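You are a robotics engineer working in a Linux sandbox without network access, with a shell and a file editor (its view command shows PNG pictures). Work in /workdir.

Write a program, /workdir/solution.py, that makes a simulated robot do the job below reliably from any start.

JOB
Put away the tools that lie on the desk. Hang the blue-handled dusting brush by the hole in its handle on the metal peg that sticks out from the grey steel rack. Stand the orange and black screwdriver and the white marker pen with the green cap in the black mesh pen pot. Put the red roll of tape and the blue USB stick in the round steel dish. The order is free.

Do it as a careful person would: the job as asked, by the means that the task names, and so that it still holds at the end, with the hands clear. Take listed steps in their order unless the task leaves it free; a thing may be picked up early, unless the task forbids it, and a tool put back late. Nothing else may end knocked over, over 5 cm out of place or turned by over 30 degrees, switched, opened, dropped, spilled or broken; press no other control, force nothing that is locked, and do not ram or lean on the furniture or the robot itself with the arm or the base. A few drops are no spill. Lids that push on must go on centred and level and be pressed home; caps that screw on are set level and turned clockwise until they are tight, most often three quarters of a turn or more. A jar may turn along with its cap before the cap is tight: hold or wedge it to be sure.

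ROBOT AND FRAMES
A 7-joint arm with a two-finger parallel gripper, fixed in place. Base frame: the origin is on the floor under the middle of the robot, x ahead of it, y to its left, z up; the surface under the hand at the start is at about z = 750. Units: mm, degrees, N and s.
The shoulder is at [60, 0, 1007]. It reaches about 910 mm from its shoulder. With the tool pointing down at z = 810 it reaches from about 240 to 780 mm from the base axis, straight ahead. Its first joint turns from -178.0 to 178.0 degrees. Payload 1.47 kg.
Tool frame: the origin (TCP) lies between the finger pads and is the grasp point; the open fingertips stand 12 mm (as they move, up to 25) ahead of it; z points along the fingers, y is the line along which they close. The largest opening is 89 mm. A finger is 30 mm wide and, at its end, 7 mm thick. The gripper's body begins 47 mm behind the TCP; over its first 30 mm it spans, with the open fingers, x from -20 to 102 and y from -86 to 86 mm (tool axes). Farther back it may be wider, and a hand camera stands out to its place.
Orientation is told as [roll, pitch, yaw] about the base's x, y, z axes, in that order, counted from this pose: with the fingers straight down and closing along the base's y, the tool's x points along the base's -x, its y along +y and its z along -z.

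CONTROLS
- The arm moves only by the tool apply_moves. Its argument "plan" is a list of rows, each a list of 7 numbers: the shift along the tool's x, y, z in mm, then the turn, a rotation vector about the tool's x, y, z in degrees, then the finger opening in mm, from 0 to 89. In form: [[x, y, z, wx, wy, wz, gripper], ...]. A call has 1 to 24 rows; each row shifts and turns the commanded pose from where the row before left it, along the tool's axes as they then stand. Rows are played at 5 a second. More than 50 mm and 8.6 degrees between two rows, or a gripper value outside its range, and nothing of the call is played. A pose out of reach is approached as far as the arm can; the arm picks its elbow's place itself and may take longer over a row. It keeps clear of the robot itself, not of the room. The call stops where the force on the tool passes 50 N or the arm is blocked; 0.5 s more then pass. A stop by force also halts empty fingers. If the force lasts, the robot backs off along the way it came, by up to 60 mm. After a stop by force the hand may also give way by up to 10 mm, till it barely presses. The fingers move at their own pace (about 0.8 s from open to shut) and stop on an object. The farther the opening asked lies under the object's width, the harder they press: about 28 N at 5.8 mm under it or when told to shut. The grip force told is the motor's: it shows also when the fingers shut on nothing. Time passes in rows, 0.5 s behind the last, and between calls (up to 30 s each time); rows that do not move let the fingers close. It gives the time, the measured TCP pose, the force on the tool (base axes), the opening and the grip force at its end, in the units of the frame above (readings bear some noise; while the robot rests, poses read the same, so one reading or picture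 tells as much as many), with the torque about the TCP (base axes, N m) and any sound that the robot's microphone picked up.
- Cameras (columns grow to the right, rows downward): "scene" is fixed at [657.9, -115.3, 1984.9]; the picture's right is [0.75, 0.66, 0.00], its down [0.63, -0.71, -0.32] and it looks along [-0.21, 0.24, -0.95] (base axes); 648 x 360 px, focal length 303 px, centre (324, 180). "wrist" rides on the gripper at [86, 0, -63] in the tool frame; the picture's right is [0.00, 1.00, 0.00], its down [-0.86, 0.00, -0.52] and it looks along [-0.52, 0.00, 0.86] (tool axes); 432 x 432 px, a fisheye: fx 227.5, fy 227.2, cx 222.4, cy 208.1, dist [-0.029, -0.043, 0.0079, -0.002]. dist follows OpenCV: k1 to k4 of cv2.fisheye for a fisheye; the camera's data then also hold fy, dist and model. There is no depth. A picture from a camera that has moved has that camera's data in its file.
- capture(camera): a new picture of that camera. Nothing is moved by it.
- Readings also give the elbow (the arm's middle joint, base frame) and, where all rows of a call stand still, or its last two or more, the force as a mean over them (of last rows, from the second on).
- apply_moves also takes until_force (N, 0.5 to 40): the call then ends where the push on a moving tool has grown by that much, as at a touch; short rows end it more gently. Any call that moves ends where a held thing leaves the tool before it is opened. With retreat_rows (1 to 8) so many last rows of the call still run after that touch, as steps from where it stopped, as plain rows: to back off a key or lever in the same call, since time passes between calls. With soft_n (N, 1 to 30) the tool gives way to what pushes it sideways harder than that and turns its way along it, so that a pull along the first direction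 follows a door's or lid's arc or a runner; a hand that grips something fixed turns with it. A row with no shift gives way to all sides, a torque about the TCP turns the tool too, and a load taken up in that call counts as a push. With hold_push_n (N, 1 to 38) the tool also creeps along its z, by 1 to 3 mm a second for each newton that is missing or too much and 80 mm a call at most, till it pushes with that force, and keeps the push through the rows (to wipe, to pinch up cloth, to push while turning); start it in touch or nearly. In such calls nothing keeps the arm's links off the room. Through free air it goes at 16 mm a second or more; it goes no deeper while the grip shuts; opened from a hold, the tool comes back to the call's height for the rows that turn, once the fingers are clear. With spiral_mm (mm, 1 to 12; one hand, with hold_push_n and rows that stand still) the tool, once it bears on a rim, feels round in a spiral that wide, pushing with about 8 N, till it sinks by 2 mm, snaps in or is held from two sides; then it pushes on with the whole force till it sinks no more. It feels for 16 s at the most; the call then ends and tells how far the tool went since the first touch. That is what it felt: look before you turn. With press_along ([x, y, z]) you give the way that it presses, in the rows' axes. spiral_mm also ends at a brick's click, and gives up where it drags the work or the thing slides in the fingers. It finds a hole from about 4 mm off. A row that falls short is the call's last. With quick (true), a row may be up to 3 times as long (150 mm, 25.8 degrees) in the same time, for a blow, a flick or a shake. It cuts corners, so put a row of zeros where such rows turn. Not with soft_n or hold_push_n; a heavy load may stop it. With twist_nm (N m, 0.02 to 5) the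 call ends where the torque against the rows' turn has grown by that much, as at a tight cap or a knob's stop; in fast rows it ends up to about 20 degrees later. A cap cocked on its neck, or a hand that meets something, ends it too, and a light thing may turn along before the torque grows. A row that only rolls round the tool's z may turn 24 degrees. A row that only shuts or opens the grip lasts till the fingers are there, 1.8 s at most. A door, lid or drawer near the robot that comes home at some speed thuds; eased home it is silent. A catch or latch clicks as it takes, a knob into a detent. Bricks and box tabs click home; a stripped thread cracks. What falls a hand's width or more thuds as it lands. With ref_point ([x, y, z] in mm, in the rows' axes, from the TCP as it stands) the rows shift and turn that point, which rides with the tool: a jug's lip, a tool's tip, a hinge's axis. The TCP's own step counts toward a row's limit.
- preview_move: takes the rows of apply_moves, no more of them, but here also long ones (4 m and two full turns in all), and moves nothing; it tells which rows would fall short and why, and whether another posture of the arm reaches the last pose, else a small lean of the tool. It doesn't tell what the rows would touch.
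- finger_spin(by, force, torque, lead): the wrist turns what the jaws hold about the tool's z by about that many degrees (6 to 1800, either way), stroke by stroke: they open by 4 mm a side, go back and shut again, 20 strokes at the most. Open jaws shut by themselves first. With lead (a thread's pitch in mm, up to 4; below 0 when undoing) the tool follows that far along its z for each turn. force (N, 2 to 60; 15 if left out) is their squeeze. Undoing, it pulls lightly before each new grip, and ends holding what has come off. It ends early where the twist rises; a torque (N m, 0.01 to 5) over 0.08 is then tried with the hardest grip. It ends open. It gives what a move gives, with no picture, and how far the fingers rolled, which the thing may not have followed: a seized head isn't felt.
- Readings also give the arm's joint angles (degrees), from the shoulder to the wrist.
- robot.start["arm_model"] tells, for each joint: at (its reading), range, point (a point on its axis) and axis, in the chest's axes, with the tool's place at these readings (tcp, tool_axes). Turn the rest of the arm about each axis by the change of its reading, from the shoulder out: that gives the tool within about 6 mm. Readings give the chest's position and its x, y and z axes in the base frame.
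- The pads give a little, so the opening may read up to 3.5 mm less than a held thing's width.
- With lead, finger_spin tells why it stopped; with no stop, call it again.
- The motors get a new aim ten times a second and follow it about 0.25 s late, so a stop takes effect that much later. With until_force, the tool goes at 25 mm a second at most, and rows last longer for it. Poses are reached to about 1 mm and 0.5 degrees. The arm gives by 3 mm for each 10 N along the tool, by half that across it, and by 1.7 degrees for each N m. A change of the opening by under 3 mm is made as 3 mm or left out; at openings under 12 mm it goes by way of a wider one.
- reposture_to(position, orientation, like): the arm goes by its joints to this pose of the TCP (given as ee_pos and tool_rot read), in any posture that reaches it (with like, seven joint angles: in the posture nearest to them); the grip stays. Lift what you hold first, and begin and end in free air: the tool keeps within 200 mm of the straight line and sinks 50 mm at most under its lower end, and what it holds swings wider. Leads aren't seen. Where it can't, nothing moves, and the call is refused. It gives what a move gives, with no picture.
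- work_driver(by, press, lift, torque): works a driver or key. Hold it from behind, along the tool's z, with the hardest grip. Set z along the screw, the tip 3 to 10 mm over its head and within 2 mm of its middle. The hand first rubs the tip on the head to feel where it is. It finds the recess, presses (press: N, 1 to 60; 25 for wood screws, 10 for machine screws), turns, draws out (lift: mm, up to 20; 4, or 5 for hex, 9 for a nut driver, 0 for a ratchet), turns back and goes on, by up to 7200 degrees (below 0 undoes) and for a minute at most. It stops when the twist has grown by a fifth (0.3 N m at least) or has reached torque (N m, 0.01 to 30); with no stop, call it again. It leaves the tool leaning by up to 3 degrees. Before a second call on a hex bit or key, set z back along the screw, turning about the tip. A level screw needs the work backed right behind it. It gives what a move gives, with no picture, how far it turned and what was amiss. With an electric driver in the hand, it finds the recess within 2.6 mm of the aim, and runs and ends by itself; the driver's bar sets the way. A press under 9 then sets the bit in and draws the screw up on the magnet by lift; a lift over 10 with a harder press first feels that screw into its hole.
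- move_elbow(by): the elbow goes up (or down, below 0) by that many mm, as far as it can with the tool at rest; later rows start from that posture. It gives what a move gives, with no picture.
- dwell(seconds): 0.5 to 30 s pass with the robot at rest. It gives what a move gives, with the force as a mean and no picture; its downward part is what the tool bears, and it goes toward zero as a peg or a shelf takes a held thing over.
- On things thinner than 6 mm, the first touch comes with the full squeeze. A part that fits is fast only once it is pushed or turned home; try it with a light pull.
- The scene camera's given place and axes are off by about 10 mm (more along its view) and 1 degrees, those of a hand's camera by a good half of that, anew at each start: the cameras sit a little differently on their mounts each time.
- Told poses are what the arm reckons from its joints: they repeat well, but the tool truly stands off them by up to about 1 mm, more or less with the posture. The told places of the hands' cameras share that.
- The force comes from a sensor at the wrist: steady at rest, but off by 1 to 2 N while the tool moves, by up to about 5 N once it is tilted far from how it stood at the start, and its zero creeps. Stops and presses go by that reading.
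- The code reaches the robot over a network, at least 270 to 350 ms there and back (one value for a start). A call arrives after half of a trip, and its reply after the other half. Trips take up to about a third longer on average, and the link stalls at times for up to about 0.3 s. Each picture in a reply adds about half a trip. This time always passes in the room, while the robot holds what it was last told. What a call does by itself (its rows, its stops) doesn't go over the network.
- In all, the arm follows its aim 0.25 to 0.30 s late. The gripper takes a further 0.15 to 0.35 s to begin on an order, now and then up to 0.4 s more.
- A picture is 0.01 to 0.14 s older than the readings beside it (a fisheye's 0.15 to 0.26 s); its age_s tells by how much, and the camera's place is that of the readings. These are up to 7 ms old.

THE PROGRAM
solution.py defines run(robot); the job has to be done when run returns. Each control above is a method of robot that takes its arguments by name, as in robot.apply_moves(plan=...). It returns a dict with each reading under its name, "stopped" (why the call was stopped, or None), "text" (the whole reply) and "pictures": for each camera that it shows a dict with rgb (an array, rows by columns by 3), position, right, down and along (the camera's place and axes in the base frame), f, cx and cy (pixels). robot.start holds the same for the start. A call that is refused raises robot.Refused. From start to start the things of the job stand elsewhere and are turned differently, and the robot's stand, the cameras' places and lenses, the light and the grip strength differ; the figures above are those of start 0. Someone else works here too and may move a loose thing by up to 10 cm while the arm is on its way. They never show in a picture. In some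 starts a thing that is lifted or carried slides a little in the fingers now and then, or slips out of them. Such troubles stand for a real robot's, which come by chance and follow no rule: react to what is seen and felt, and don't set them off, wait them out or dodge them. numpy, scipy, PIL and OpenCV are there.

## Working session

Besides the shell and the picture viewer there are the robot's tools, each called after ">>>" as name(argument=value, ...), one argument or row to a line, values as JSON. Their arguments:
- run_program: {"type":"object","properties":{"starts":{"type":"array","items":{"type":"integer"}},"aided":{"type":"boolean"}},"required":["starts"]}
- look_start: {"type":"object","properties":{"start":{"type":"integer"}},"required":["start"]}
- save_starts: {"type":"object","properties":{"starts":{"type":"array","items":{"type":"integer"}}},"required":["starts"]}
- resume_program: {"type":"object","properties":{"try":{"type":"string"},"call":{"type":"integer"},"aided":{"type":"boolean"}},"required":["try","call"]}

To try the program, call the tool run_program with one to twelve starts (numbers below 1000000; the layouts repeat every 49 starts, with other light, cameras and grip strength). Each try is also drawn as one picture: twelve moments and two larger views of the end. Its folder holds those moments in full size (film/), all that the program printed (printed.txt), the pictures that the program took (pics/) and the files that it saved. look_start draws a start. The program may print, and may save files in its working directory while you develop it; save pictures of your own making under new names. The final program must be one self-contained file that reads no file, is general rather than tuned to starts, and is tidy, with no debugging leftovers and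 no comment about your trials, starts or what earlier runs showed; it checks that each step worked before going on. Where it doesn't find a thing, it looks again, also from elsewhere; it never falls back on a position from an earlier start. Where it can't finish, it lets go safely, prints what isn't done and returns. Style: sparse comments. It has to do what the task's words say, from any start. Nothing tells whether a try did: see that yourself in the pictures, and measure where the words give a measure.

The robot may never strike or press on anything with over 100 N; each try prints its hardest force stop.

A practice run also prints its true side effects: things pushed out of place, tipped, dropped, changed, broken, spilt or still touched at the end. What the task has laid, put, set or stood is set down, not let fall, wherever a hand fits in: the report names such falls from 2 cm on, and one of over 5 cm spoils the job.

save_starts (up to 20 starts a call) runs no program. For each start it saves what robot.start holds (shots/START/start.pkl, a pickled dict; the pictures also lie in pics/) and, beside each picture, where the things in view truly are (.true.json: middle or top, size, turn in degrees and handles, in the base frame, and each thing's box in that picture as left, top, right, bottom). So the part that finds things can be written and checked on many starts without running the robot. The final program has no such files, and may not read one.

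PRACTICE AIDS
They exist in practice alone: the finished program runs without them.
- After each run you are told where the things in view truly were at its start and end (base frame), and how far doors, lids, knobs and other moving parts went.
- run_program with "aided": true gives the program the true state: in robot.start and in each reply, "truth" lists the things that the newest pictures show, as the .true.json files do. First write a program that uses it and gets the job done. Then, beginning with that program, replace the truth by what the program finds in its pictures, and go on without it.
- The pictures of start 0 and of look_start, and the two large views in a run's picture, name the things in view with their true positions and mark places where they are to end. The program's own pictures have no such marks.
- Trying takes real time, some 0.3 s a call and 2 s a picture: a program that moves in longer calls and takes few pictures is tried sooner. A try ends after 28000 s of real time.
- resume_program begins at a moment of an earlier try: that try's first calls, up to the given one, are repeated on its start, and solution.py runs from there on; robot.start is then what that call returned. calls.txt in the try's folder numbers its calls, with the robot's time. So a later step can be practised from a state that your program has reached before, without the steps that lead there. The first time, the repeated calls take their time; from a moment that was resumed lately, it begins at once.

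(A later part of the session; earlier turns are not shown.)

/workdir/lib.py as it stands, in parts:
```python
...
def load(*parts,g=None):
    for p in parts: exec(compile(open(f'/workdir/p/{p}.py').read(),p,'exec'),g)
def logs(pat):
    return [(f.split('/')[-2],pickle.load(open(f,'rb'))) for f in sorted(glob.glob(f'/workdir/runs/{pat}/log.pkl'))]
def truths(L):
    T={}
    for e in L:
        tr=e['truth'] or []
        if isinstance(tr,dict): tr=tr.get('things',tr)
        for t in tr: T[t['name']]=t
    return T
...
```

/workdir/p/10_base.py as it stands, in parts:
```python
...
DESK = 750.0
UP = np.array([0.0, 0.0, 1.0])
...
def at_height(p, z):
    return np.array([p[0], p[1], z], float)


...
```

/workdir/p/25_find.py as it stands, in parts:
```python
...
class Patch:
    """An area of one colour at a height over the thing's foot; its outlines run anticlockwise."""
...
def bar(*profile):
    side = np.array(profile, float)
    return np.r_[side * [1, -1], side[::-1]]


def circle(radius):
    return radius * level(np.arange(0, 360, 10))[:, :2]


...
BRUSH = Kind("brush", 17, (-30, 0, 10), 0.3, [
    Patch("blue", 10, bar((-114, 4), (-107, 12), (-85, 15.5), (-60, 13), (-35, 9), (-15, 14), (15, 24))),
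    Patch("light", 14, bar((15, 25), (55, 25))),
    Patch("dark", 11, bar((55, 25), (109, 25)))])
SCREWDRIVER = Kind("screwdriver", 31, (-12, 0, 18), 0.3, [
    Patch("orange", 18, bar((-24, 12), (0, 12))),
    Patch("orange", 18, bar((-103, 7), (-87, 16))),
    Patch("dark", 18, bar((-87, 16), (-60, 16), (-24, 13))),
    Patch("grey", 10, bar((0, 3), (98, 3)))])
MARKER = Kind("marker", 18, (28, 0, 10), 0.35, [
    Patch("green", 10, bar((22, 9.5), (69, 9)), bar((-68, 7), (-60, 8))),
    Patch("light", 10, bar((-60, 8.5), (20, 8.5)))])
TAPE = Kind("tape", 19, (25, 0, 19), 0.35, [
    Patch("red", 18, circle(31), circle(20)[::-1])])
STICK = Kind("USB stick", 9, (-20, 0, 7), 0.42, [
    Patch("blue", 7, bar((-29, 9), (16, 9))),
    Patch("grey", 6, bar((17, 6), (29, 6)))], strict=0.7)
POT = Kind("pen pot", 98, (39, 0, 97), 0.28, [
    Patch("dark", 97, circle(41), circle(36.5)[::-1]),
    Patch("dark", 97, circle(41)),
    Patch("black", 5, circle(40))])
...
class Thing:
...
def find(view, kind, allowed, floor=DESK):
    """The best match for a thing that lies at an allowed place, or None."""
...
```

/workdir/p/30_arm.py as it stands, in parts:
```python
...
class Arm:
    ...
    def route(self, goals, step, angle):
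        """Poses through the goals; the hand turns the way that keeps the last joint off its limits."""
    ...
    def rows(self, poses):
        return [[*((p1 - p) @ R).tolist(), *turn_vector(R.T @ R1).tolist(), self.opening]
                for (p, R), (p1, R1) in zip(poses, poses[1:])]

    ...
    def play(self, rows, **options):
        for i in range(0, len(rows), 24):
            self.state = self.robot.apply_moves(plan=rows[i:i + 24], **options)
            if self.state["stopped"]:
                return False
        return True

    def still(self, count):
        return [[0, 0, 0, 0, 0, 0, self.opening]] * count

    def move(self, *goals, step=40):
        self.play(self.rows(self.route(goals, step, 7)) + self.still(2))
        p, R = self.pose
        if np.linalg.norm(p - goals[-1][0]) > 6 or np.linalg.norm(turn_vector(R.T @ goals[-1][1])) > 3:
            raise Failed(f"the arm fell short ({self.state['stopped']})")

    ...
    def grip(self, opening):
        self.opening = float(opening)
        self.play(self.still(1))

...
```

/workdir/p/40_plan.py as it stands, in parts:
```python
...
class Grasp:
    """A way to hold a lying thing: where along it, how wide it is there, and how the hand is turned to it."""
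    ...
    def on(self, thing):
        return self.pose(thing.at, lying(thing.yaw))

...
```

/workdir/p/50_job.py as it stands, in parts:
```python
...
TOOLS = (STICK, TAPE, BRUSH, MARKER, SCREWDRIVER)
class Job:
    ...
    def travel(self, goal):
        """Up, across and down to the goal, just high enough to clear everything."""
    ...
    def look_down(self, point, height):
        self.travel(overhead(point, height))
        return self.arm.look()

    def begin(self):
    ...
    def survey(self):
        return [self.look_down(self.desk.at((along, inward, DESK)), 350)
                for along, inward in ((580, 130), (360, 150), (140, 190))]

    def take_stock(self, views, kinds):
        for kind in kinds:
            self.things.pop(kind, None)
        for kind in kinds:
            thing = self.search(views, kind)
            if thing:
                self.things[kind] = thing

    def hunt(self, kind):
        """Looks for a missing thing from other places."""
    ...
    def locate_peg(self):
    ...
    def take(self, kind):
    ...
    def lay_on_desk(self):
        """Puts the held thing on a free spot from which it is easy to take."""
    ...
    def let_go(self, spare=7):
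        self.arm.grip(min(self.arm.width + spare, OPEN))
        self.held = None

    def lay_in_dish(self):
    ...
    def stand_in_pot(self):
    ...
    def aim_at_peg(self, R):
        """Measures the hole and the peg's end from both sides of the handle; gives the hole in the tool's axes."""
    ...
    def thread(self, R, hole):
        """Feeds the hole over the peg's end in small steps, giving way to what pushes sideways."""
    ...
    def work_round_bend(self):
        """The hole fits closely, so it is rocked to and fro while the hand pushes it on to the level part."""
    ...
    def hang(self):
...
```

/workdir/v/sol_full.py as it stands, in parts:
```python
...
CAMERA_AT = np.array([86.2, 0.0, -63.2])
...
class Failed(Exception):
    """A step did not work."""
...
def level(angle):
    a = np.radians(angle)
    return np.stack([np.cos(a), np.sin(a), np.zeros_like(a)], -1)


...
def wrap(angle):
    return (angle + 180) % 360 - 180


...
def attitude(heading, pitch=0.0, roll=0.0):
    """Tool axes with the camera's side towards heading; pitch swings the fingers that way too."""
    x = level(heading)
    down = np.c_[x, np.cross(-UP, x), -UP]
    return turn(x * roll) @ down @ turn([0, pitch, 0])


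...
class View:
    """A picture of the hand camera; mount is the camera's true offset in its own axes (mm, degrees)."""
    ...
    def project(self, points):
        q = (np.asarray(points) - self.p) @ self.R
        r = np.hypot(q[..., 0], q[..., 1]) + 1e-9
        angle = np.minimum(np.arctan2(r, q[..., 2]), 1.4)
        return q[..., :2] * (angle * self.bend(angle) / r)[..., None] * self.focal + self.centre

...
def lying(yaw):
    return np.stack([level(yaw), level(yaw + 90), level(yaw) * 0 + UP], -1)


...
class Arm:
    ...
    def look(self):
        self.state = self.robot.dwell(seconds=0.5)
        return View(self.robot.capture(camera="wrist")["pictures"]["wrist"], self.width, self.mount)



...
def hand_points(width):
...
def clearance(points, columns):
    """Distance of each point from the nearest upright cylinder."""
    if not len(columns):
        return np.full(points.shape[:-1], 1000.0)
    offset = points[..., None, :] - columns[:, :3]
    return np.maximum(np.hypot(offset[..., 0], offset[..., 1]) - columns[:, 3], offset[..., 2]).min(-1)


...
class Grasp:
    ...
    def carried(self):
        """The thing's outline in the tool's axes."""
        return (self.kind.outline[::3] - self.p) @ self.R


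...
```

```bash
cd /workdir && cat p/50_job.py p/dev.py lib.py
```

```text
# ---------------------------------------------------------------- the job

TOOLS = (STICK, TAPE, BRUSH, MARKER, SCREWDRIVER)


class Job:
    def __init__(self, robot):
        self.arm = Arm(robot)
        self.first_view = View(robot.start["pictures"]["wrist"], self.arm.width, self.arm.mount)
        self.desk = Desk(self.first_view)
        self.things = {}
        self.in_dish, self.in_pot = {}, {}
        self.peg = self.held = None

    # ---- what stands in the way

    def columns(self, *but):
        rows = [thing.columns() for kind, thing in self.things.items() if kind not in but]
        rows += [np.c_[line, np.full(len(line), kind.height / 2)] + [0, 0, 5, 0] for kind, line in self.in_pot.items()]
        if self.peg is not None:
            rows.append(np.array([[*(self.peg + a * self.desk.axes[1] + 20 * UP), 30] for a in (20, 60, 100)]))
        return np.concatenate(rows or [np.zeros((0, 4))])

    def travel(self, goal):
        """Up, across and down to the goal, just high enough to clear everything."""
        arm = self.arm
        (p, R), (p1, R1) = arm.pose, goal
        points = hand_points(arm.width)
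        points = np.r_[points, self.held.carried()] if self.held else points
        columns = self.columns()
        for z in np.arange(DESK + 50, DESK + 480, 15):
            goals = [(at_height(p, max(p[2], z)), R), (at_height(p1, max(p1[2], z)), R1)]
            swept = np.array([q + points @ S.T for q, S in arm.route(goals, 25, 12) if q[2] > z - 1])
            if swept[..., 2].min() > DESK + 38 and clearance(swept[swept[..., 2] < DESK + 260], self.low(columns)).min(initial=99) > 16:
                break
        arm.move(*goals, goal)

    def low(self, columns):
        return columns[columns[:, 2] < DESK + 260]

    # ---- looking

    def search(self, views, kind, near=None):
        """The best match on the desk in any of the views, away from the other things."""
        others = self.columns(kind) * [1, 1, 1, 0.7]

        def allowed(points):
            free = self.desk.holds(points, 390 if kind in TOOLS else 520)
            if kind is STICK or kind is TAPE:
                free &= clearance(points, others) > 0
            return free if near is None else free & (np.linalg.norm(points - near, axis=1) < 125 + kind.reach)

        return max(filter(None, [find(view, kind, allowed) for view in views]), key=lambda t: t.score, default=None)

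    def look_down(self, point, height):
        self.travel(overhead(point, height))
        return self.arm.look()

    def begin(self):
        arm = self.arm
        above = self.desk.at((300, 80, arm.pose[0][2]))
        arm.move((above, attitude(bearing(above - SHOULDER), 20)))
        arm.state = arm.robot.move_elbow(by=300)
        views = self.survey()
        arm.mount[:] = find_mount(views + [self.first_view])
        self.take_stock(views, (DISH, POT, BRUSH, SCREWDRIVER, MARKER, TAPE, STICK))

    def survey(self):
        return [self.look_down(self.desk.at((along, inward, DESK)), 350)
                for along, inward in ((580, 130), (360, 150), (140, 190))]

    def take_stock(self, views, kinds):
        for kind in kinds:
            self.things.pop(kind, None)
        for kind in kinds:
            thing = self.search(views, kind)
            if thing:
                self.things[kind] = thing

    def hunt(self, kind):
        """Looks for a missing thing from other places."""
        self.things.pop(kind, None)
        for along, inward in ((90, 60), (120, 260), (330, 280), (330, 60), (540, 60), (560, 250), (720, 120)):
            goal = overhead(self.desk.at((along, inward, DESK)), 330)
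            if strain(*goal) < np.inf:
                self.travel(goal)
                self.take_stock([self.arm.look()], [kind])
                if kind in self.things:
                    return
        raise Failed(f"the {kind.name} is nowhere to be seen")

    def follow(self, view, kind):
        """Takes the thing's place from the picture; tells how far it has moved, or None if it is not seen."""
        old = self.things[kind]
        new = self.search([view], kind, old.at)
        if new is None:
            return None
        self.things[kind] = new
        shift = new.at - old.at
        if kind is POT:
            self.in_pot = {pen: line + shift for pen, line in self.in_pot.items()}
        if kind is DISH:
            for thing in self.in_dish.values():
                thing.at = thing.at + shift
        return np.linalg.norm(shift) + abs(wrap(new.yaw - old.yaw))

    def check_on(self, kind, height):
        """A fresh look at the pot or the dish, from beside what the hand holds."""
        for aside in (65, -65, 0):
            at = self.things[kind].at
            goal = overhead(at + aside * level(bearing(at - SHOULDER) + 90), height)
            if strain(*goal) < np.inf:
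                self.travel(goal)
                if self.follow(self.arm.look(), kind) is not None:
                    return self.things[kind]
        self.hunt(kind)
        return self.things[kind]

    def locate_peg(self):
        views = []
        middle = self.desk.at((-80, 220, 0))
        places = self.desk.at(grid(np.arange(-220, 20, 3), np.arange(120, 330, 3), np.arange(980, 1230, 3)))
        for stations in (((130, 60, 1250), (110, 30, 1330), (60, 50, 1290)), ((170, 110, 1300), (90, 0, 1260), (20, 30, 1310))):
            for eye in self.desk.at(stations):
                R = attitude(bearing(middle - eye), 58)
                self.travel((eye - R @ CAMERA_AT, R))
                views.append(self.arm.look())
            tip, score = find_peg(views[-3:], places, self.desk.axes[1])
            if score > 0.35:
                self.peg = tip + 3 * (UP - self.desk.axes[1])
                return
        raise Failed("the peg is nowhere to be seen")

    # ---- taking and putting down

    def can_place(self, grasp):
        if grasp.kind in (TAPE, STICK):
            return bool(dish_places(grasp, self.things[DISH], []))
        return grasp.kind is BRUSH or bool(pot_places(grasp, self.things[POT], self.columns(grasp.kind, POT), []))

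    def choose_grasp(self, thing):
        """The best grasp, and whether the thing can be put away with it or has to be shifted first."""
        columns = self.columns(thing.kind)
        for any_way in (False, True):
            ranked = [(cost + grasp_cost(grasp, thing, columns), grasp) for cost, grasp in grasps(thing.kind, any_way)]
            for cost, grasp in sorted(ranked, key=lambda entry: entry[0])[:25]:
                p, R = grasp.on(thing)
                if cost < np.inf and (any_way or self.can_place(grasp)) and self.arm.reaches((p + 90 * UP, R), (p, R)):
                    return grasp, not any_way
        raise Failed(f"there is no way to take the {thing.kind.name}")

    def take(self, kind):
        arm = self.arm
        arm.grip(OPEN)
        moved = np.inf
        for _ in range(5):
            if moved is None:
                self.hunt(kind)
            if moved is None or moved > 12:
                grasp, final = self.choose_grasp(self.things[kind])
            p, R = grasp.on(self.things[kind])
            self.travel((p + 90 * UP, R))
            moved = self.follow(arm.look(), kind)
            if moved is not None and moved <= 12:
                break
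        else:
            raise Failed(f"the {kind.name} does not stay in view")
        p, R = grasp.on(self.things[kind])
        arm.grip(grasp.opening)
        arm.move((p + 90 * UP, R), (p + (kind.height + 8) * UP, R))
        arm.feel(p - arm.pose[0], 5)
        if arm.pose[0][2] > p[2] + 3.5:
            raise Failed(f"something is under the fingers at the {kind.name}")
        arm.grip(0)
        if abs(arm.width - grasp.width) > 6:
            raise Failed(f"the {kind.name} is not between the fingers")
        self.held, self.source = grasp, self.things.pop(kind)
        arm.move((p + 40 * UP, R), step=15)
        self.check_hold()
        return final

    def lay_on_desk(self):
        """Puts the held thing on a free spot from which it is easy to take."""
        arm, grasp, columns = self.arm, self.held, self.columns()
        kind, ranked = grasp.kind, []
        easy = sorted(grasps(kind, False), key=lambda entry: entry[0])[0][1]
        for at, yaw in itertools.product(self.desk.at(grid(np.arange(90, 640, 35), np.arange(60, 220, 35), [DESK])), range(0, 360, 30)):
            thing = Thing(kind, at, yaw)
            outline = at + kind.outline[::3] @ lying(thing.yaw).T
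            room = clearance(outline, columns).min()
            if room > 20 and self.desk.holds(outline - 35 * (self.desk.axes[0] + self.desk.axes[1]), 225).all():
                cost = grasp_cost(grasp, thing, columns) + (0 if kind.round else grasp_cost(easy, thing, columns))
                ranked.append((cost + np.linalg.norm(at - self.source.at) / 150 + max(50 - room, 0) / 15, thing))
        for cost, thing in sorted(ranked, key=lambda entry: entry[0])[:15] + [(0, self.source)]:
            p, R = grasp.on(thing)
            if cost < np.inf and arm.reaches((p + 45 * UP, R), (p, R)):
                break
        self.travel((p + 45 * UP, R))
        arm.feel(-49 * UP, 3.5)
        self.let_go(10)
        self.things[kind] = thing
        arm.move((p + 60 * UP, R), step=15)

    def check_hold(self):
        if self.arm.width < self.held.width - 10:
            raise Failed(f"the {self.held.kind.name} has slipped out")

    def let_go(self, spare=7):
        self.arm.grip(min(self.arm.width + spare, OPEN))
        self.held = None

    def lay_in_dish(self):
        arm, kind = self.arm, self.held.kind
        dish = self.check_on(DISH, 290)
        others = np.concatenate([thing.columns() for thing in self.in_dish.values()] or [np.zeros((0, 4))])
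        for p, R, laid in dish_places(self.held, dish, others)[:12]:
            if arm.reaches((p + 50 * UP, R), (p, R)):
                break
        else:
            raise Failed("the dish is out of reach")
        self.travel((p + 45 * UP, R))
        self.check_hold()
        arm.feel(-50 * UP, 3.5)
        if arm.pose[0][2] > p[2] + 14:
            raise Failed(f"the {kind.name} does not reach the dish's floor")
        self.let_go()
        self.in_dish[kind] = laid
        arm.move((p + 60 * UP, R), step=15)

    def stand_in_pot(self):
        arm, kind = self.arm, self.held.kind
        pot = self.check_on(POT, 370)
        for p, R, foot, down in pot_places(self.held, pot, self.columns(POT), list(self.in_pot.values()))[:20]:
            if arm.reaches((p - 120 * down, R), (p, R)):
                break
        else:
            raise Failed("the pot is out of reach")
        self.travel((p - 120 * down, R))
        self.check_hold()
        arm.feel(130 * down, 4)
        if arm.pose[0][2] > p[2] + 18:
            raise Failed(f"the {kind.name} does not reach the pot's floor")
        self.let_go(14)
        outward = -unit(at_height(down, 0))
        rest = unit(0.55 * outward + UP)
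        length = np.ptp(kind.outline[:, 0])
        self.in_pot[kind] = foot - (26 + (foot - pot.at) @ outward) * outward + np.arange(0, length, 6)[:, None] * rest
        p = arm.pose[0] - 45 * R[:, 2]
        arm.move((p, R), (p + 40 * UP, R), step=15)

    # ---- the brush

    def aim_at_peg(self, R):
        """Measures the hole and the peg's end from both sides of the handle; gives the hole in the tool's axes."""
        arm = self.arm
        hole, views = np.array([61.0, 0, 10]), []
        for aside in (34, -34):
            p = self.peg - R @ (hole + [0, aside, 34])
            if not views:
                self.travel((p - 90 * self.desk.axes[1], R))
            arm.move((p, R))
            views.append(arm.look())
            self.check_hold()
            hole = find_hole(views[-1])
        tip, score = find_peg_end(views, self.peg)
        if score < 3:
            raise Failed("the peg's end is not in view")
        self.peg = tip
        return hole

    def thread(self, R, hole):
        """Feeds the hole over the peg's end in small steps, giving way to what pushes sideways."""
        arm = self.arm
        flush = self.peg - R @ hole
        arm.move((flush - 34 * R[:, 2], R), (flush - 20 * R[:, 2], R), step=12)
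        rest, offset, depth, blocked = arm.force, np.zeros(3), -20.0, 0
        while depth < 5:
            depth += 1.5
            arm.move((flush + R @ offset + depth * R[:, 2], R))
            push = (arm.force - rest) @ R
            aside = np.hypot(*push[:2])
            if aside > 0.5:
                offset[:2] += push[:2] * min(0.25, 0.7 / aside)
            if push[2] < -1.3 and depth < 2:
                blocked += 1
                depth -= 3
                if blocked > 6:
                    raise Failed("the hole does not go over the peg")
                arm.move((flush + R @ offset + depth * R[:, 2], R))

    def work_round_bend(self):
        """The hole fits closely, so it is rocked to and fro while the hand pushes it on to the level part."""
        arm, inward = self.arm, self.desk.axes[1]
        bend = self.peg + 13 * (inward - UP)
        for _ in range(14):
            p, R = arm.pose
            pads = p + 17.5 * R[:, 2]
            if (pads - self.peg) @ inward > 16:
                return
            slope = np.degrees(np.arctan2(bend[2] - pads[2], (bend - pads) @ inward))
            swing = np.clip(min(slope - 2, 72) - np.degrees(np.arccos(-R[2, 2])), 0, 8)
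            arm.play([[0, 0, 0, 0, swing, 0, 0]] + arm.still(1), ref_point=[0, 0, 17.5])
            p, R = arm.pose
            rocking = [[0, 0, 0, 0, 0, 4 * way, 0] for way in (1, 1, -1, -1, -1, -1, 1, 1)]
            arm.play(rocking + arm.still(1), ref_point=((bend - p) @ R).tolist(), hold_push_n=20)
            self.check_hold()

    def hang(self):
        arm = self.arm
        R = attitude(self.desk.heading, 46)
        self.thread(R, self.aim_at_peg(R))
        self.work_round_bend()
        self.let_go(36)
        p, R = arm.pose
        arm.move((p - 45 * R[:, 2], R), (p - 45 * R[:, 2] - 70 * self.desk.axes[1], attitude(self.desk.heading, 50)), step=15)
        arm.look()

    def put_away(self, kind):
        for needed in (kind, DISH if kind in (TAPE, STICK) else POT)[:1 if kind is BRUSH else 2]:
            if needed not in self.things:
                self.hunt(needed)
        if kind is BRUSH and self.peg is None:
            self.locate_peg()
        if not self.take(kind):
            self.lay_on_desk()
            if not self.take(kind):
                raise Failed(f"the {kind.name} cannot be held in the right way")
        if kind is BRUSH:
            self.hang()
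        elif kind in (TAPE, STICK):
            self.lay_in_dish()
        else:
            self.stand_in_pot()


def run(robot):
    job = Job(robot)
    job.begin()
    for kind in TOOLS:
        job.put_away(kind)
    job.survey()


# ---- development wrapper
import pickle, time, traceback
np.set_printoptions(precision=1, suppress=True, linewidth=200)
NAMES = {'brush': 'dusting brush', 'screwdriver': 'cross screwdriver', 'marker': 'marker pen', 'tape': 'insulating tape', 'USB stick': 'usb stick', 'pen pot': 'pen pot', 'dish': 'steel parts dish'}
class Tap:
    def __init__(s, robot):
        s.r = robot; s.start = robot.start; s.Refused = robot.Refused; s.log = []; s.last = robot.start; s.n = 0; s.truth = {}; s.tag = 'start'; s.job = None
        if 'pictures' in s.start and 'grip_width' in s.start: s.keep(s.start)
    def keep(s, out):
        tr = out.get('truth') or []
        if isinstance(tr, dict): tr = tr['things']
        for t in tr:
            old = s.truth.get(t['name'])
            s.truth[t['name']] = t
        held = s.job and s.job.held
        if 'wrist' in out['pictures']:
            s.log.append(dict(pic=out['pictures']['wrist'], truth=tr, n=s.n, tag=s.tag, mount=s.job and s.job.arm.mount.copy(), held=held and (held.kind.name, held.p, held.R, held.foot),
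                              state={k: v for k, v in s.last.items() if k not in ('pictures', 'truth', 'text')}))
        if held and NAMES[held.kind.name] in [t['name'] for t in tr]:
            t = s.truth[NAMES[held.kind.name]]; p, R = s.job.arm.pose
            mid = ([0, 0, held.kind.height / 2] - held.p) @ held.R; ax = R @ held.R[0]
            say('   in hand', (np.array(t['centre']) - p) @ R - mid, 'tilt', t['tilt'], 'vs %.0f' % np.degrees(np.arcsin(abs(ax[2]))), 'w', s.job.arm.width)
    def __getattr__(s, name):
        def call(**kw):
            out = getattr(s.r, name)(**kw); s.n += 1
            if 'ee_pos' in out: s.last = out
            if name == 'capture': s.keep(out)
            if out.get('stopped') and not ('until_force' in kw and 'touch' in out['stopped']): say('   stopped:', out['stopped'][:150])
            return out
        return call
NOTES = []
def say(*a): NOTES.append('[%d] ' % TAP.n + ' '.join(map(str, a)))
def spy(owner, name, after=None):
    fn = getattr(owner, name)
    def wrapped(self, *a, **k):
        if owner is Job: TAP.job = self; old = TAP.tag; TAP.tag = name
        try: out = fn(self, *a, **k)
        except Failed as e:
            if not getattr(e, 'said', 0): say('!! FAILED in', name, e); e.said = 1
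            raise
        finally:
            if owner is Job: TAP.tag = old
        if after: after(self, out, *a)
        return out
    setattr(owner, name, wrapped)
def err(job, kind):
    t = TAP.truth.get(NAMES[kind.name]); th = job.things.get(kind)
    if not th: return kind.name + ' missing'
    if not t: return '%s %.2f' % (kind.name, th.score)
    return '%s %.2f %s %.0f' % (kind.name, th.score, (th.at - t['centre'])[:2], 0 if kind.round else wrap(th.yaw - t['yaw']))
def gr(job, g, thing):
    g, final = g; p, R = g.on(thing); return say('grasp' if final else 'SHIFT', g.kind.name, g.along, 'lean', np.round(split(g.R)[0][:2]), 'yaw %.0f' % split(g.R)[1], 'open', g.opening, 'bite %.1f' % g.bite, 'stretch %.0f' % stretch(p, R), 'twist %.0f' % wrap(split(R)[1] - bearing(p - SHOULDER)))
spy(Job, 'begin', lambda j, o: say('mount', j.arm.mount, '; '.join(err(j, k) for k in (*TOOLS, POT, DISH))))
spy(Job, 'follow', lambda j, o, v, k: say('  follow', err(j, k), 'moved', o and round(o)))
spy(Job, 'choose_grasp', gr)
spy(Job, 'take', lambda j, o, k: say('took', k.name, 'w', j.arm.width))
spy(Job, 'let_go', lambda j, o, *a: say('let go at', j.arm.pose[0], 'lean %.0f' % np.linalg.norm(split(j.arm.pose[1])[0]), 'J', np.round(j.arm.state['joint angles'])))
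spy(Arm, 'feel', lambda a, o, *k: say('  feel', o, 'z %.1f' % a.pose[0][2], 'F', a.force))
for _n in ('hunt', 'check_on', 'locate_peg', 'lay_in_dish', 'stand_in_pot', 'survey', 'put_away', 'hang', 'lay_on_desk'): spy(Job, _n)
def true_tip(j):
    t = TAP.truth['rack peg']; return at_height(np.array(t['top']) - 47 * level(t['yaw'] + 90), 1138.3)
def pegnote(j): return (j.peg - true_tip(j)) @ j.desk.axes.T if 'rack peg' in TAP.truth else j.peg
spy(Job, 'locate_peg', lambda j, o: say('peg', pegnote(j)))
spy(Job, 'aim_at_peg', lambda j, o, R: say('peg', pegnote(j), 'hole', o))
spy(Job, 'thread'); spy(Job, 'work_round_bend')
_fe = find_peg_end
def find_peg_end(*a):
    o = _fe(*a); say('  end score %.1f' % o[1]); return o
_play = Arm.play
def play(a, rows, **k):
    o = _play(a, rows, **k); j = TAP.job; p, R = a.pose
    if TAP.tag == 'thread': say('    th', (p - j.peg) @ R, 'F', a.force @ R)
    if TAP.tag == 'work_round_bend' and 'hold_push_n' in k: say('    bend', (p + 17.5 * R[:, 2] - j.peg) @ j.desk.axes.T, 'pitch %.0f' % np.degrees(np.arccos(-R[2, 2])), 'F', a.force @ R, a.width)
    return o
Arm.play = play
exec(globals().get('EXTRA', ''))
_run = run
def run(robot):
    global TAP
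    TAP = Tap(robot); t = time.process_time()
    try: _run(TAP)
    except Exception: print(traceback.format_exc()[-700:])
    pickle.dump(TAP.log, open('log.pkl', 'wb')); open('notes.txt', 'w').write('\n'.join(NOTES) + '\ncpu %.0f\n' % (time.process_time() - t))
    for n in NOTES:
        if '!!' in n: print(n)
import pickle,glob,json,sys,time
import numpy as np
np.set_printoptions(precision=1,suppress=True,linewidth=200)
def load(*parts,g=None):
    for p in parts: exec(compile(open(f'/workdir/p/{p}.py').read(),p,'exec'),g)
def logs(pat):
    return [(f.split('/')[-2],pickle.load(open(f,'rb'))) for f in sorted(glob.glob(f'/workdir/runs/{pat}/log.pkl'))]
def truths(L):
    T={}
    for e in L:
        tr=e['truth'] or []
        if isinstance(tr,dict): tr=tr.get('things',tr)
        for t in tr: T[t['name']]=t
    return T
def sheet(name,ims,cols):
    import cv2
    ims=[np.clip(i,0,255).astype(np.uint8) for i in ims]; ims=[np.dstack([i]*3) if i.ndim==2 else i for i in ims]
    while len(ims)%cols: ims.append(ims[0]*0)
    cv2.imwrite(name,np.vstack([np.hstack(ims[i:i+cols]) for i in range(0,len(ims),cols)])[...,::-1])
```

View /workdir/start0/pics/000_scene.png

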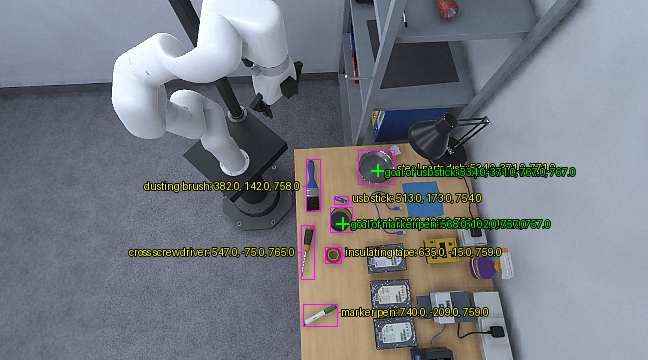

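```bash
cd /workdir && cat runs/021_start0/notes.txt; ls runs/021_start0 runs/021_start0/pics; sed -n 55,90p runs/021_start0/calls.txt | cut -c1-200; cat runs/022_start0/printed.txt | head -40; cat t22.py
```

```text
[12] mount [-0.3 -0.7 -5.9 -0.2  0.   0.1] USB stick 0.66 [-2.2  1.9] 0; tape 0.81 [-1.4  2.8] 0; brush 0.70 [-2.1 -0.8] -0; marker 0.78 [-3.   0.5] -1; screwdriver 0.62 [-1.3  0.2] -1; pen pot 0.61 [-1.   1.9] 0; dish 0.78 [-1.9  0.9] 0
[14] grasp USB stick -5 lean [  0. -24.] yaw 0 open 38 bite 2.5 stretch 305 twist 1
[17]   follow USB stick 0.64 [-2.7  0.6] -0 moved 2
[21]   feel False z 781.5 F [-0.1  0.2  0. ]
[23] took USB stick w 18.0
[26]    in hand [1.9 1.5 1. ] tilt 9 vs 9 w 18.0
[26]   follow dish 0.47 [ 0.6 -0.4] 0 moved 3
[29]    stopped: stopped in row 11: the force on the tool changed by as much as was asked; the commanded pose now lies on the row's line, as far along as the tool got
[30]   feel True z 803.7 F [-0.1  0.2  1.1]
[31] let go at [511.1 392.2 803.6] lean 24 J [ 41.  27.   1. 121.   8.   9. -11.]
[34] grasp tape 0 lean [10. -6.] yaw 60 open 82 bite 7.5 stretch 475 twist 61
[37]   follow tape 0.69 [-0.2 -0.5] 0 moved 3
[41]   feel False z 774.9 F [ 0.  -0.1 -0.1]
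[43] took tape w 60.9
[46]    in hand [ 0.9  0.6 -0.1] tilt 21 vs 11 w 60.9
[46]   follow dish 0.43 [-0.   1.6] 0 moved 2
[49]    stopped: stopped in row 11: the force on the tool changed by as much as was asked; the commanded pose now lies on the row's line, as far along as the tool got
[50]   feel True z 797.5 F [-0.1 -0.2  0.9]
[51] let go at [550.2 362.  797.6] lean 12 J [47. 36. -9. 98. -9. 43. 77.]
[62] peg [ 0.7 -2.3  0.9]
[64] grasp brush -40.5 lean [ 0. -0.] yaw 180 open 48 bite 6.5 stretch 262 twist 105
[67]   follow brush 0.55 [ 3.5 -3.7] 0 moved 6
[71]   feel False z 776.7 F [ 0.  -0.2 -0. ]
[73]    stopped: stopped in row 5: the held thing left the tool; the commanded pose is now the measured one
[73] !! FAILED in take the brush has slipped out
cpu 12
runs/021_start0:
calls.txt
film
film.png
log.pkl
notes.txt
pics
printed.txt
solution.py

runs/021_start0/pics:
000_scene.json
000_scene.png
000_wrist.json
000_wrist.png
008_wrist.json
008_wrist.png
012_wrist.json
012_wrist.png
015_wrist.json
015_wrist.png
021_wrist.json
021_wrist.png
033_wrist.json
033_wrist.png
047_wrist.json
047_wrist.png
059_wrist.json
059_wrist.png
072_wrist.json
072_wrist.png
076_wrist.json
076_wrist.png
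079_wrist.json
079_wrist.png
085_wrist.json
085_wrist.png
55 112.2 s dwell
56 112.5 s capture
57 114.8 s apply_moves
58 116.2 s dwell
59 116.5 s capture
60 118.7 s apply_moves
61 120.0 s dwell
62 120.3 s capture
63 122.2 s apply_moves
64 122.5 s preview_move
65 126.3 s apply_moves
66 127.6 s dwell
67 127.9 s capture
68 130.5 s apply_moves
69 132.3 s apply_moves
70 135.3 s apply_moves
71 136.5 s apply_moves
72 138.1 s apply_moves
73 139.6 s apply_moves
start [356.4 167.3 776.4] 48.1 0.1 [ 0.  -0.2 -0. ] [382.0, 142.0, 758.0] 0 -45.0 None
shut [356.4 167.3 776.4] 27.3 28.0 [ 0.1 -0.3 -0. ] [382.0, 142.0, 758.0] 1 -45.0 None
wait [356.4 167.3 776.4] 27.3 28.2 [ 0.  -0.2  0. ] [382.0, 142.0, 758.0] 1 -45.0 None
up [357.2 167.5 788.7] 0.0 22.3 [-0.2 -0.3  1.8] [385.0, 142.0, 758.0] 0 -44.0 stopped in row 3: the held thing left the tool; the commanded pose is now the measured one
up [357.  167.4 798.1] 0.0 22.3 [-0.4 -0.4 -0.3] [385.0, 142.0, 758.0] 0 -43.0 stopped in row 2: the held thing left the tool; the commanded pose is now the measured one
up [356.7 167.4 808. ] 0.0 22.8 [-0.3 -0.3 -0.1] [385.0, 142.0, 758.0] 0 -43.0 None
up [356.8 167.7 817.9] 0.0 22.7 [-0.1 -0.5 -0.2] [385.0, 142.0, 758.0] 0 -43.0 None
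up [356.6 167.3 828. ] 0.0 22.4 [-0.2 -0.4 -0.2] [385.0, 142.0, 758.0] 0 -43.0 None
from lib import *
load('10_base','20_view','25_find','x_survey',g=globals())
M={n:m for n,m,_ in pickle.load(open('v/mounts.pkl','rb'))}
K={'dusting brush':BRUSH,'cross screwdriver':SCREWDRIVER,'marker pen':MARKER,'insulating tape':TAPE,'usb stick':STICK,'pen pot':POT,'steel parts dish':DISH}
sel=sys.argv[1:]
for k in K.values(): k.least=-1
for n,k in K.items():
  if sel and k.name.split()[-1] not in sel: continue
  print(k.name); E=[]; t0=time.time()
  for name,L in logs('019_*')+logs('020_*'):
    if name not in M: continue
    V=[View(e['pic'],88.7,M[name]) for e in L[1:4]]; T=truths(L)
    pg=T['rack peg']; u=level(pg['yaw']); v=level(pg['yaw']+90); o=np.array(pg['top'])+79*u-254*v
    on=lambda P:((P-o)@u>-15)&((P-o)@u<900)&((P-o)@v>-15)&((P-o)@v<480)
    t=T[n]; c=np.array(t['centre']); R=[find(w,k,on) for w in V]
    good=[r for r in R if r and np.hypot(*(r.at-c)[:2])<14]
    f=[find(w,k,lambda P:on(P)&(np.hypot(*(P-c)[:,:2].T)>k.radius+k.ends[1]+25)) for w in V]; f=[x for x in f if x]; fb=max(f,key=lambda r:r.score) if f else None
    b=max(good,key=lambda r:r.score) if good else None
    e=np.r_[(b.at-c)@level(t['yaw']),(b.at-c)@level(t['yaw']+90),0 if k.round else wrap(b.yaw-t['yaw'])] if b else np.zeros(3); E.append(e)
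    print('  %-12s'%name,' '.join('%.2f%s'%(r.score,'' if r in good else '!') if r else ' -- ' for r in R),e,'false %.2f (%d,%d)'%(fb.score,(fb.at-o)@u,(fb.at-o)@v) if fb else '')
  print('  median',np.median(E,0),'%.1fs'%((time.time()-t0)/len(E)/6))
```

```bash
cd /workdir && cat > p/x_grip.py <<'EOF'

np.set_printoptions(precision=1, suppress=True, linewidth=200)
def run(robot):
    arm = Arm(robot)
    def truth():
        tr = robot.capture(camera='wrist')['truth']
        return [t for t in tr if t['name'] == 'dusting brush'][0]
    for s, dz in ((-40.5, 0), (-35.5, 0), (-45, 0), (-50, 0), (-31, 0), (-35.5, 0), (-40.5, 2), (-56, 0)):
        t = truth()
        thing = Thing(BRUSH, at_height(t['centre'], DESK), t['yaw'])
        g = Grasp(BRUSH, s, 26, 11, 180, 0)
        p, R = g.on(thing); p = p + dz * UP
        arm.grip(48)
        arm.move((p + 40 * UP, R), (p, R), step=20)
        arm.grip(0); w0 = arm.width
        ok = arm.play(arm.rows(arm.route([(p + 40 * UP, R)], 15, 7)) + arm.still(5))
        t2 = truth()
        print(s, dz, 'w', w0, arm.width, 'ok', ok, 'moved', np.array(t2['centre']) - t['centre'], 'tilt', t2['tilt'])
        if ok: arm.move((p + 1 * UP, R), step=15)
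        arm.grip(48)
        arm.move((p + 70 * UP, R), step=20)
EOF
cat p/10_base.py p/20_view.py p/25_find.py p/30_arm.py p/40_plan.py p/x_grip.py > solution.py
```

```text
(no output)
```

>>> resume_program(
  try="runs/021_start0",
  call=66,
  aided=true,
)

```text
start 0: the program ran to its end; ended at 235 s after 70 calls; force stops 0; side effects: none; picture: runs/023_start0/film.png
truly, at the start (base frame, mm): dusting brush middle [382.0, 142.0, 758.0], turned -45.0 degrees; rack peg top [332.0, 446.0, 1124.0], turned -45.0 degrees; cross screwdriver middle [547.0, -75.0, 765.0], turned -57.0 degrees; pen pot middle [568.0, 102.0, 799.0], turned -159.0 degrees; marker pen middle [740.0, -209.0, 759.0], turned 69.0 degrees; insulating tape middle [635.0, -15.0, 759.0], turned 80.0 degrees; steel parts dish middle [534.0, 371.0, 771.0], turned -45.0 degrees; usb stick middle [513.0, 173.0, 754.0], turned 22.0 degrees
truly, at the end (base frame, mm): dusting brush middle [382.0, 147.0, 758.0], turned -49.0 degrees; rack peg top [332.0, 446.0, 1124.0], turned -45.0 degrees; cross screwdriver middle [547.0, -75.0, 765.0], turned -57.0 degrees; pen pot middle [568.0, 102.0, 799.0], turned -159.0 degrees; marker pen middle [740.0, -209.0, 759.0], turned 69.0 degrees; insulating tape middle [551.0, 362.0, 778.0], turned -12.0 degrees; steel parts dish middle [534.0, 371.0, 771.0], turned -45.0 degrees; usb stick middle [520.0, 400.0, 772.0], turned 42.0 degrees; case screw middle [529.0, 350.0, 768.0], turned 55.0 degrees; case screw middle [527.0, 392.0, 768.0], turned -25.0 degrees; patch lead middle [667.0, 256.0, 753.0]; paper ball middle [548.0, 496.0, 768.0]; left patch plug middle [713.0, 303.0, 757.0], turned -45.0 degrees; right patch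 plug middle [783.0, 232.0, 757.0], turned -45.0 degrees
truly, parts that move: label print button slides from 0 (shut) to 2 (open) mm: -0 at the start, -0 to -0 on the way, -0 at the end; cable test button slides from 0 (shut) to 2 (open) mm: -0 at the start, -0 to -0 on the way, -0 at the end
-40.5 0 w 25.5 0.0 ok False moved [0. 3. 0.] tilt 0
-35.5 0 w 27.5 27.5 ok True moved [ 0.  0. 40.] tilt 1
-45 0 w 26.7 26.7 ok True moved [ 0.  0. 39.] tilt 1
-50 0 w 27.5 0.0 ok False moved [-1.  3.  0.] tilt 0
-31 0 w 31.3 30.7 ok True moved [ 0.  0. 40.] tilt 1
-35.5 0 w 27.3 27.3 ok True moved [ 0.  0. 41.] tilt 1
-40.5 2 w 25.5 25.5 ok True moved [ 0. -1. 39.] tilt 0
-56 0 w 29.3 29.3 ok True moved [ 0. -1. 40.] tilt 1
```

```bash
cd /workdir && cat mo.py crop.py; python3 mo.py v/a.png 3 1.3 runs/021_start0/pics/015_wrist.png runs/021_start0/pics/033_wrist.png runs/021_start0/pics/059_wrist.png; python3 - <<'EOF'
import pickle,glob,json
for f in sorted(glob.glob('/workdir/runs/0[12]*/log.pkl'))[-14:]:
    L=pickle.load(open(f,'rb'))
    S={}
    for e in L:
        tr=e['truth'] or []
        if isinstance(tr,dict): tr=tr['things']
        for t in tr:
            if 'screw' in t['name'] and 'driver' not in t['name']: S[str(t['centre'])]=t
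            if 'dish' in t['name']: D=t
    print(f, D['centre'], D['yaw'], [(t['centre'],t['yaw'],t.get('size')) for t in S.values()][:4])
EOF
```

```text
import sys,glob,cv2,numpy as np
# usage: mo.py out cols scale files...
out,cols,sc=sys.argv[1],int(sys.argv[2]),float(sys.argv[3])
ims=[]
for f in sys.argv[4:]:
    im=cv2.imread(f); im=cv2.resize(im,None,fx=sc,fy=sc,interpolation=cv2.INTER_CUBIC if sc>1 else cv2.INTER_AREA)
    cv2.putText(im,f.split('/')[-1][:-4],(4,14),0,0.5,(0,255,255),1); ims.append(im)
H=max(i.shape[0] for i in ims);W=max(i.shape[1] for i in ims)
ims=[cv2.copyMakeBorder(i,0,H-i.shape[0],0,W-i.shape[1],0) for i in ims]
while len(ims)%cols: ims.append(np.zeros_like(ims[0]))
cv2.imwrite(out,np.vstack([np.hstack(ims[i:i+cols]) for i in range(0,len(ims),cols)]))
import cv2,numpy as np,glob,sys
fs=sys.argv[6:]; cx,cy,h,cols=map(int,sys.argv[2:6])
ims=[]; S=1560//cols
for f in fs:
    im=cv2.imread(f)[cy-h:cy+h,cx-h:cx+h]; im=cv2.resize(im,(S,S),interpolation=cv2.INTER_CUBIC); cv2.putText(im,f[-13:-10],(3,14),0,.5,(0,255,255)); ims.append(im)
while len(ims)%cols: ims.append(ims[0]*0)
cv2.imwrite(sys.argv[1],np.vstack([np.hstack(ims[i:i+cols]) for i in range(0,len(ims),cols)]))
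/workdir/runs/019_start10/log.pkl [357.0, 619.0, 771.0] -45.0 [([353.0, 598.0, 768.0], 55.0, [7.0, 8.0, 9.0]), ([384.0, 620.0, 768.0], 170.0, [7.0, 8.0, 9.0]), ([350.0, 640.0, 768.0], -25.0, [7.0, 8.0, 9.0])]
/workdir/runs/019_start15/log.pkl [640.0, -115.0, 771.0] -90.0 [([660.0, -133.0, 768.0], 125.0, [7.0, 8.0, 9.0]), ([622.0, -127.0, 768.0], 10.0, [7.0, 8.0, 9.0]), ([650.0, -95.0, 768.0], -70.0, [7.0, 8.0, 9.0])]
/workdir/runs/019_start19/log.pkl [569.0, 407.0, 771.0] -45.0 [([596.0, 408.0, 768.0], 170.0, [7.0, 8.0, 9.0]), ([562.0, 428.0, 768.0], -25.0, [7.0, 8.0, 9.0])]
/workdir/runs/019_start2/log.pkl [640.0, -165.0, 771.0] -90.0 []
/workdir/runs/019_start27/log.pkl [569.0, 407.0, 771.0] -45.0 [([562.0, 428.0, 768.0], -25.0, [7.0, 8.0, 9.0]), ([596.0, 408.0, 768.0], 170.0, [7.0, 8.0, 9.0]), ([565.0, 386.0, 768.0], 55.0, [7.0, 8.0, 9.0])]
/workdir/runs/020_start14/log.pkl [640.0, 407.0, 771.0] -45.0 []
/workdir/runs/020_start2/log.pkl [640.0, -165.0, 771.0] -90.0 []
/workdir/runs/020_start23/log.pkl [357.0, 619.0, 771.0] -45.0 []
/workdir/runs/020_start25/log.pkl [286.0, 619.0, 771.0] -45.0 [([282.0, 598.0, 768.0], 55.0, [7.0, 8.0, 9.0]), ([313.0, 620.0, 768.0], 170.0, [7.0, 8.0, 9.0]), ([279.0, 640.0, 768.0], -25.0, [7.0, 8.0, 9.0])]
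/workdir/runs/020_start31/log.pkl [534.0, 371.0, 771.0] -45.0 []
/workdir/runs/020_start34/log.pkl [569.0, 478.0, 771.0] -45.0 []
/workdir/runs/020_start4/log.pkl [690.0, -115.0, 771.0] -90.0 []
/workdir/runs/020_start7/log.pkl [604.0, 442.0, 771.0] -45.0 []
/workdir/runs/021_start0/log.pkl [534.0, 371.0, 771.0] -45.0 [([529.0, 350.0, 768.0], 55.0, [7.0, 8.0, 9.0]), ([561.0, 373.0, 768.0], 170.0, [7.0, 8.0, 9.0]), ([527.0, 393.0, 768.0], -25.0, [7.0, 8.0, 9.0]), ([527.0, 392.0, 768.0], -25.0, [7.0, 8.0, 9.0])]
```

View /workdir/v/a.png

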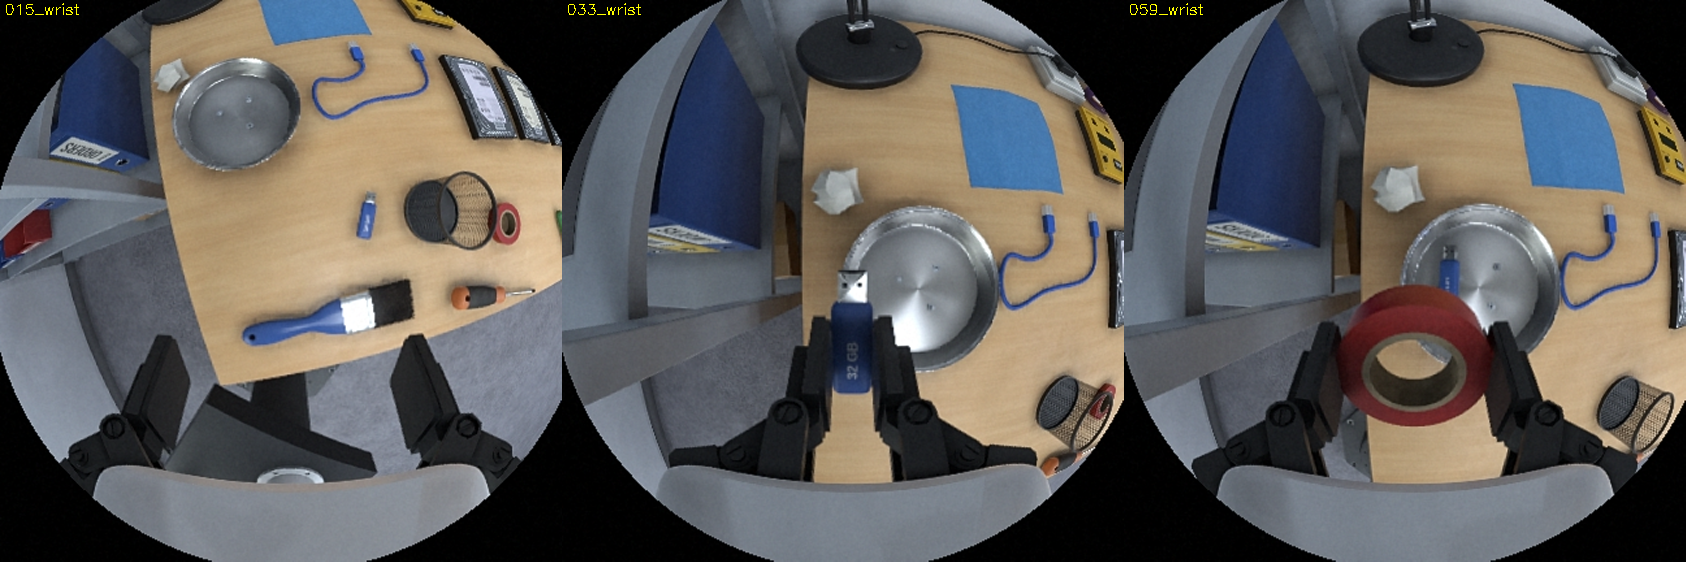

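```bash
cd /workdir && python3 - <<'EOF'
import re
s=open('p/50_job.py').read()
s=s.replace("TOOLS = (STICK, TAPE, BRUSH, MARKER, SCREWDRIVER)","TOOLS = (TAPE, STICK, BRUSH, MARKER, SCREWDRIVER)")
old=s[s.index("    def travel(self, goal):"):s.index("    # ---- looking")]
new='''    def travel(self, goal):
        """Up, across and down to the goal; a long way is flown higher than the pot, wherever that stands."""
        arm = self.arm
        (p, R), (p1, R1) = arm.pose, goal
        points = np.r_[hand_points(arm.width), self.held.carried() if self.held else np.zeros((0, 3))]
        lowest = DESK + (40 if np.hypot(*(p1 - p)[:2]) < 60 else POT.height + 15)
        columns = self.columns()
        for z in np.arange(DESK + 50, DESK + 480, 15):
            goals = [(at_height(p, max(p[2], z)), R), (at_height(p1, max(p1[2], z)), R1)]
            swept = np.concatenate([q + points @ S.T for q, S in arm.route(goals, 25, 12) if q[2] > z - 1])
            if swept[:, 2].min() > lowest and clearance(swept, columns).min() > 16:
                break
        arm.move(*goals, goal)

'''
s=s.replace(old,new)
s=s.replace('''        if self.peg is not None:
            rows.append(np.array([[*(self.peg + a * self.desk.axes[1] + 20 * UP), 30] for a in (20, 60, 100)]))
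''','')
old=s[s.index("    def hang(self):"):]
new='''    def hang(self):
        arm, inward = self.arm, self.desk.axes[1]
        R = attitude(self.desk.heading, 46)
        try:
            self.thread(R, self.aim_at_peg(R))
            self.work_round_bend()
            self.let_go(36)
        finally:
            p, R = arm.pose
            if np.linalg.norm(p - self.peg) < 130:
                p = p - 45 * R[:, 2]
                arm.move((p, R), (p - 90 * inward, attitude(self.desk.heading, 50)), step=15)

    # ---- checking

    def in_place(self, kind):
        if kind is BRUSH:
            R = attitude(self.desk.heading + 25, 62)
            self.travel((self.peg - 230 * level(self.desk.heading + 25) + 50 * UP - R @ CAMERA_AT, R))
            self.arm.look()
        elif kind in (TAPE, STICK):
            self.look_down(self.things[DISH].at, 200)
        else:
            self.look_down(self.things[POT].at, 380)
        return True

    def put_away(self, kind):
        for needed in (kind, DISH if kind in (TAPE, STICK) else POT)[:1 if kind is BRUSH else 2]:
            if needed not in self.things:
                self.hunt(needed)
        if kind is BRUSH and self.peg is None:
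            self.locate_peg()
        if kind in (TAPE, STICK) and not self.in_dish:
            self.look_down(self.things[DISH].at, 200)
        if not self.take(kind):
            self.lay_on_desk()
            if not self.take(kind):
                raise Failed(f"the {kind.name} cannot be held in the right way")
        if kind is BRUSH:
            self.hang()
        elif kind in (TAPE, STICK):
            self.lay_in_dish()
        else:
            self.stand_in_pot()

    def recover(self, left):
        """Empties the hand safely and looks the desk over again."""
        arm = self.arm
        arm.play(arm.still(2))
        if self.held and arm.width > self.held.width - 10:
            self.lay_on_desk()
        else:
            self.let_go(12)
        self.take_stock(self.survey(), [kind for kind in TOOLS if kind in left])

    def work(self):
        self.begin()
        left, tries = list(TOOLS), dict.fromkeys(TOOLS, 0)
        while left and min(tries[kind] for kind in left) < 4:
            kind = min(left, key=lambda kind: tries[kind] // 2)
            tries[kind] += 1
            try:
                self.put_away(kind)
                if self.in_place(kind):
                    left.remove(kind)
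            except Failed:
                self.recover(left)
        self.survey()
        return left


def run(robot):
    left = Job(robot).work()
    if left:
        print("Not put away:", ", ".join(kind.name for kind in left))
'''
s=s.replace(old,new)
open('p/50_job.py','w').write(s)
d=open('p/dev.py').read()
d=d.replace("'touch' in out['stopped']","'as much as was asked' in out['stopped']")
d=d.replace("'hang', 'lay_on_desk')","'hang', 'lay_on_desk', 'in_place', 'recover')")
open('p/dev.py','w').write(d)
f=open('p/25_find.py').read()
f=f.replace('''    Patch("light", 14, bar((15, 25), (55, 25))),''','''    Patch("blue", 15, circle(4.3)[::-1] - (102, 0)),
    Patch("light", 14, bar((15, 25), (55, 25))),''')
open('p/25_find.py','w').write(f)
EOF
cat > t28.py <<'EOF'
from lib import *
load('10_base','20_view','25_find',g=globals())
M={n:m for n,m,_ in pickle.load(open('v/mounts.pkl','rb'))}
k=BRUSH;n='dusting brush'
for name,L in logs('019_*')+logs('020_*')+logs('021_*'):
    m=M.get(name, L[-1].get('mount'))
    if m is None: continue
    T=truths(L[:4]); t=T[n]; c=np.array(t['centre'])
    out=[]
    for e in L[1:4]+[x for x in L if x.get('tag')=='take'][2:]:
        r=find(View(e['pic'],88.7,m),k,lambda P:np.hypot(*(P-c)[:,:2].T)<150)
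        out.append('%.2f %s'%(r.score,np.r_[(r.at-c)@level(t['yaw']),(r.at-c)@level(t['yaw']+90),wrap(r.yaw-t['yaw'])]) if r else '--')
    print(name,' | '.join(out))
EOF
python3 t28.py
```

```text
019_start0 0.57 [-0.2 -1.1  0. ] | -- | --
019_start10 0.42 [-3.5 -0.7 -0.3] | 0.38 [-7.9 -2.2  2.8] | --
019_start15 0.58 [ 2.2 -1.3  0.4] | -- | --
019_start19 0.44 [ 2.1 -0.8 -0.3] | -- | --
019_start27 0.46 [-2.9 -0.5 -0.6] | -- | --
020_start14 -- | -- | 0.66 [-5.  -6.2 -0.7]
020_start2 -- | 0.43 [-3.2 -1.8  1.9] | 0.37 [ 1.7 -0.5 -0.2]
020_start23 0.33 [-3.1  0.8  6. ] | 0.44 [-4.   2.6 -1.1] | 0.33 [-3.   3.  -5.8]
020_start25 0.39 [13.1  3.  -2.1] | 0.40 [4.6 2.3 0.6] | 0.50 [0.5 3.  0.3]
020_start31 -- | 0.30 [-4.8 -2.7 -1.1] | 0.50 [ 0.6 -3.7 -0.3]
020_start34 -- | -- | 0.35 [0.1 0.9 0.5]
020_start4 -- | 0.48 [-6.7  0.7 -1.9] | 0.66 [-1.8 -1.6 -0.4]
020_start7 -- | -- | 0.39 [-0.7 -7.1  5.2]
021_start0 -- | 0.31 [-6.4 -0.9 -0.8] | 0.52 [-0.1 -1.8 -0.3] | 0.60 [ 3.5 -0.2  0. ]
```

```bash
cd /workdir && cat > t29.py <<'EOF'
from lib import *
load('10_base','20_view','25_find',g=globals())
name,L=logs('021_*')[0]
T=truths(L[:4]); t=T['dusting brush']; c=np.array(t['centre'])
e=[x for x in L if x.get('tag')=='take'][2]
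v=View(e['pic'],88.7,e['mount'])
r=find(v,BRUSH,lambda P:np.hypot(*(P-c)[:,:2].T)<150)
im=cv2.resize(v.rgb,None,fx=3,fy=3,interpolation=cv2.INTER_CUBIC).clip(0,255).astype(np.uint8).copy()
for at,yaw,col in ((at_height(c,DESK),t['yaw'],(0,255,0)),(r.at,r.yaw,(255,0,0))):
    for p in BRUSH.patches:
        for q in v.project(at+p.points@lying(yaw).T): cv2.circle(im,(int(q[0]*3+1.5),int(q[1]*3+1.5)),2,col,-1)
cv2.imwrite('v/a.png',im[150:1150,350:1000,::-1])
print(e['mount'])
EOF
python3 t29.py
```

```text
[-0.3 -0.7 -5.9 -0.2  0.   0.1]
```

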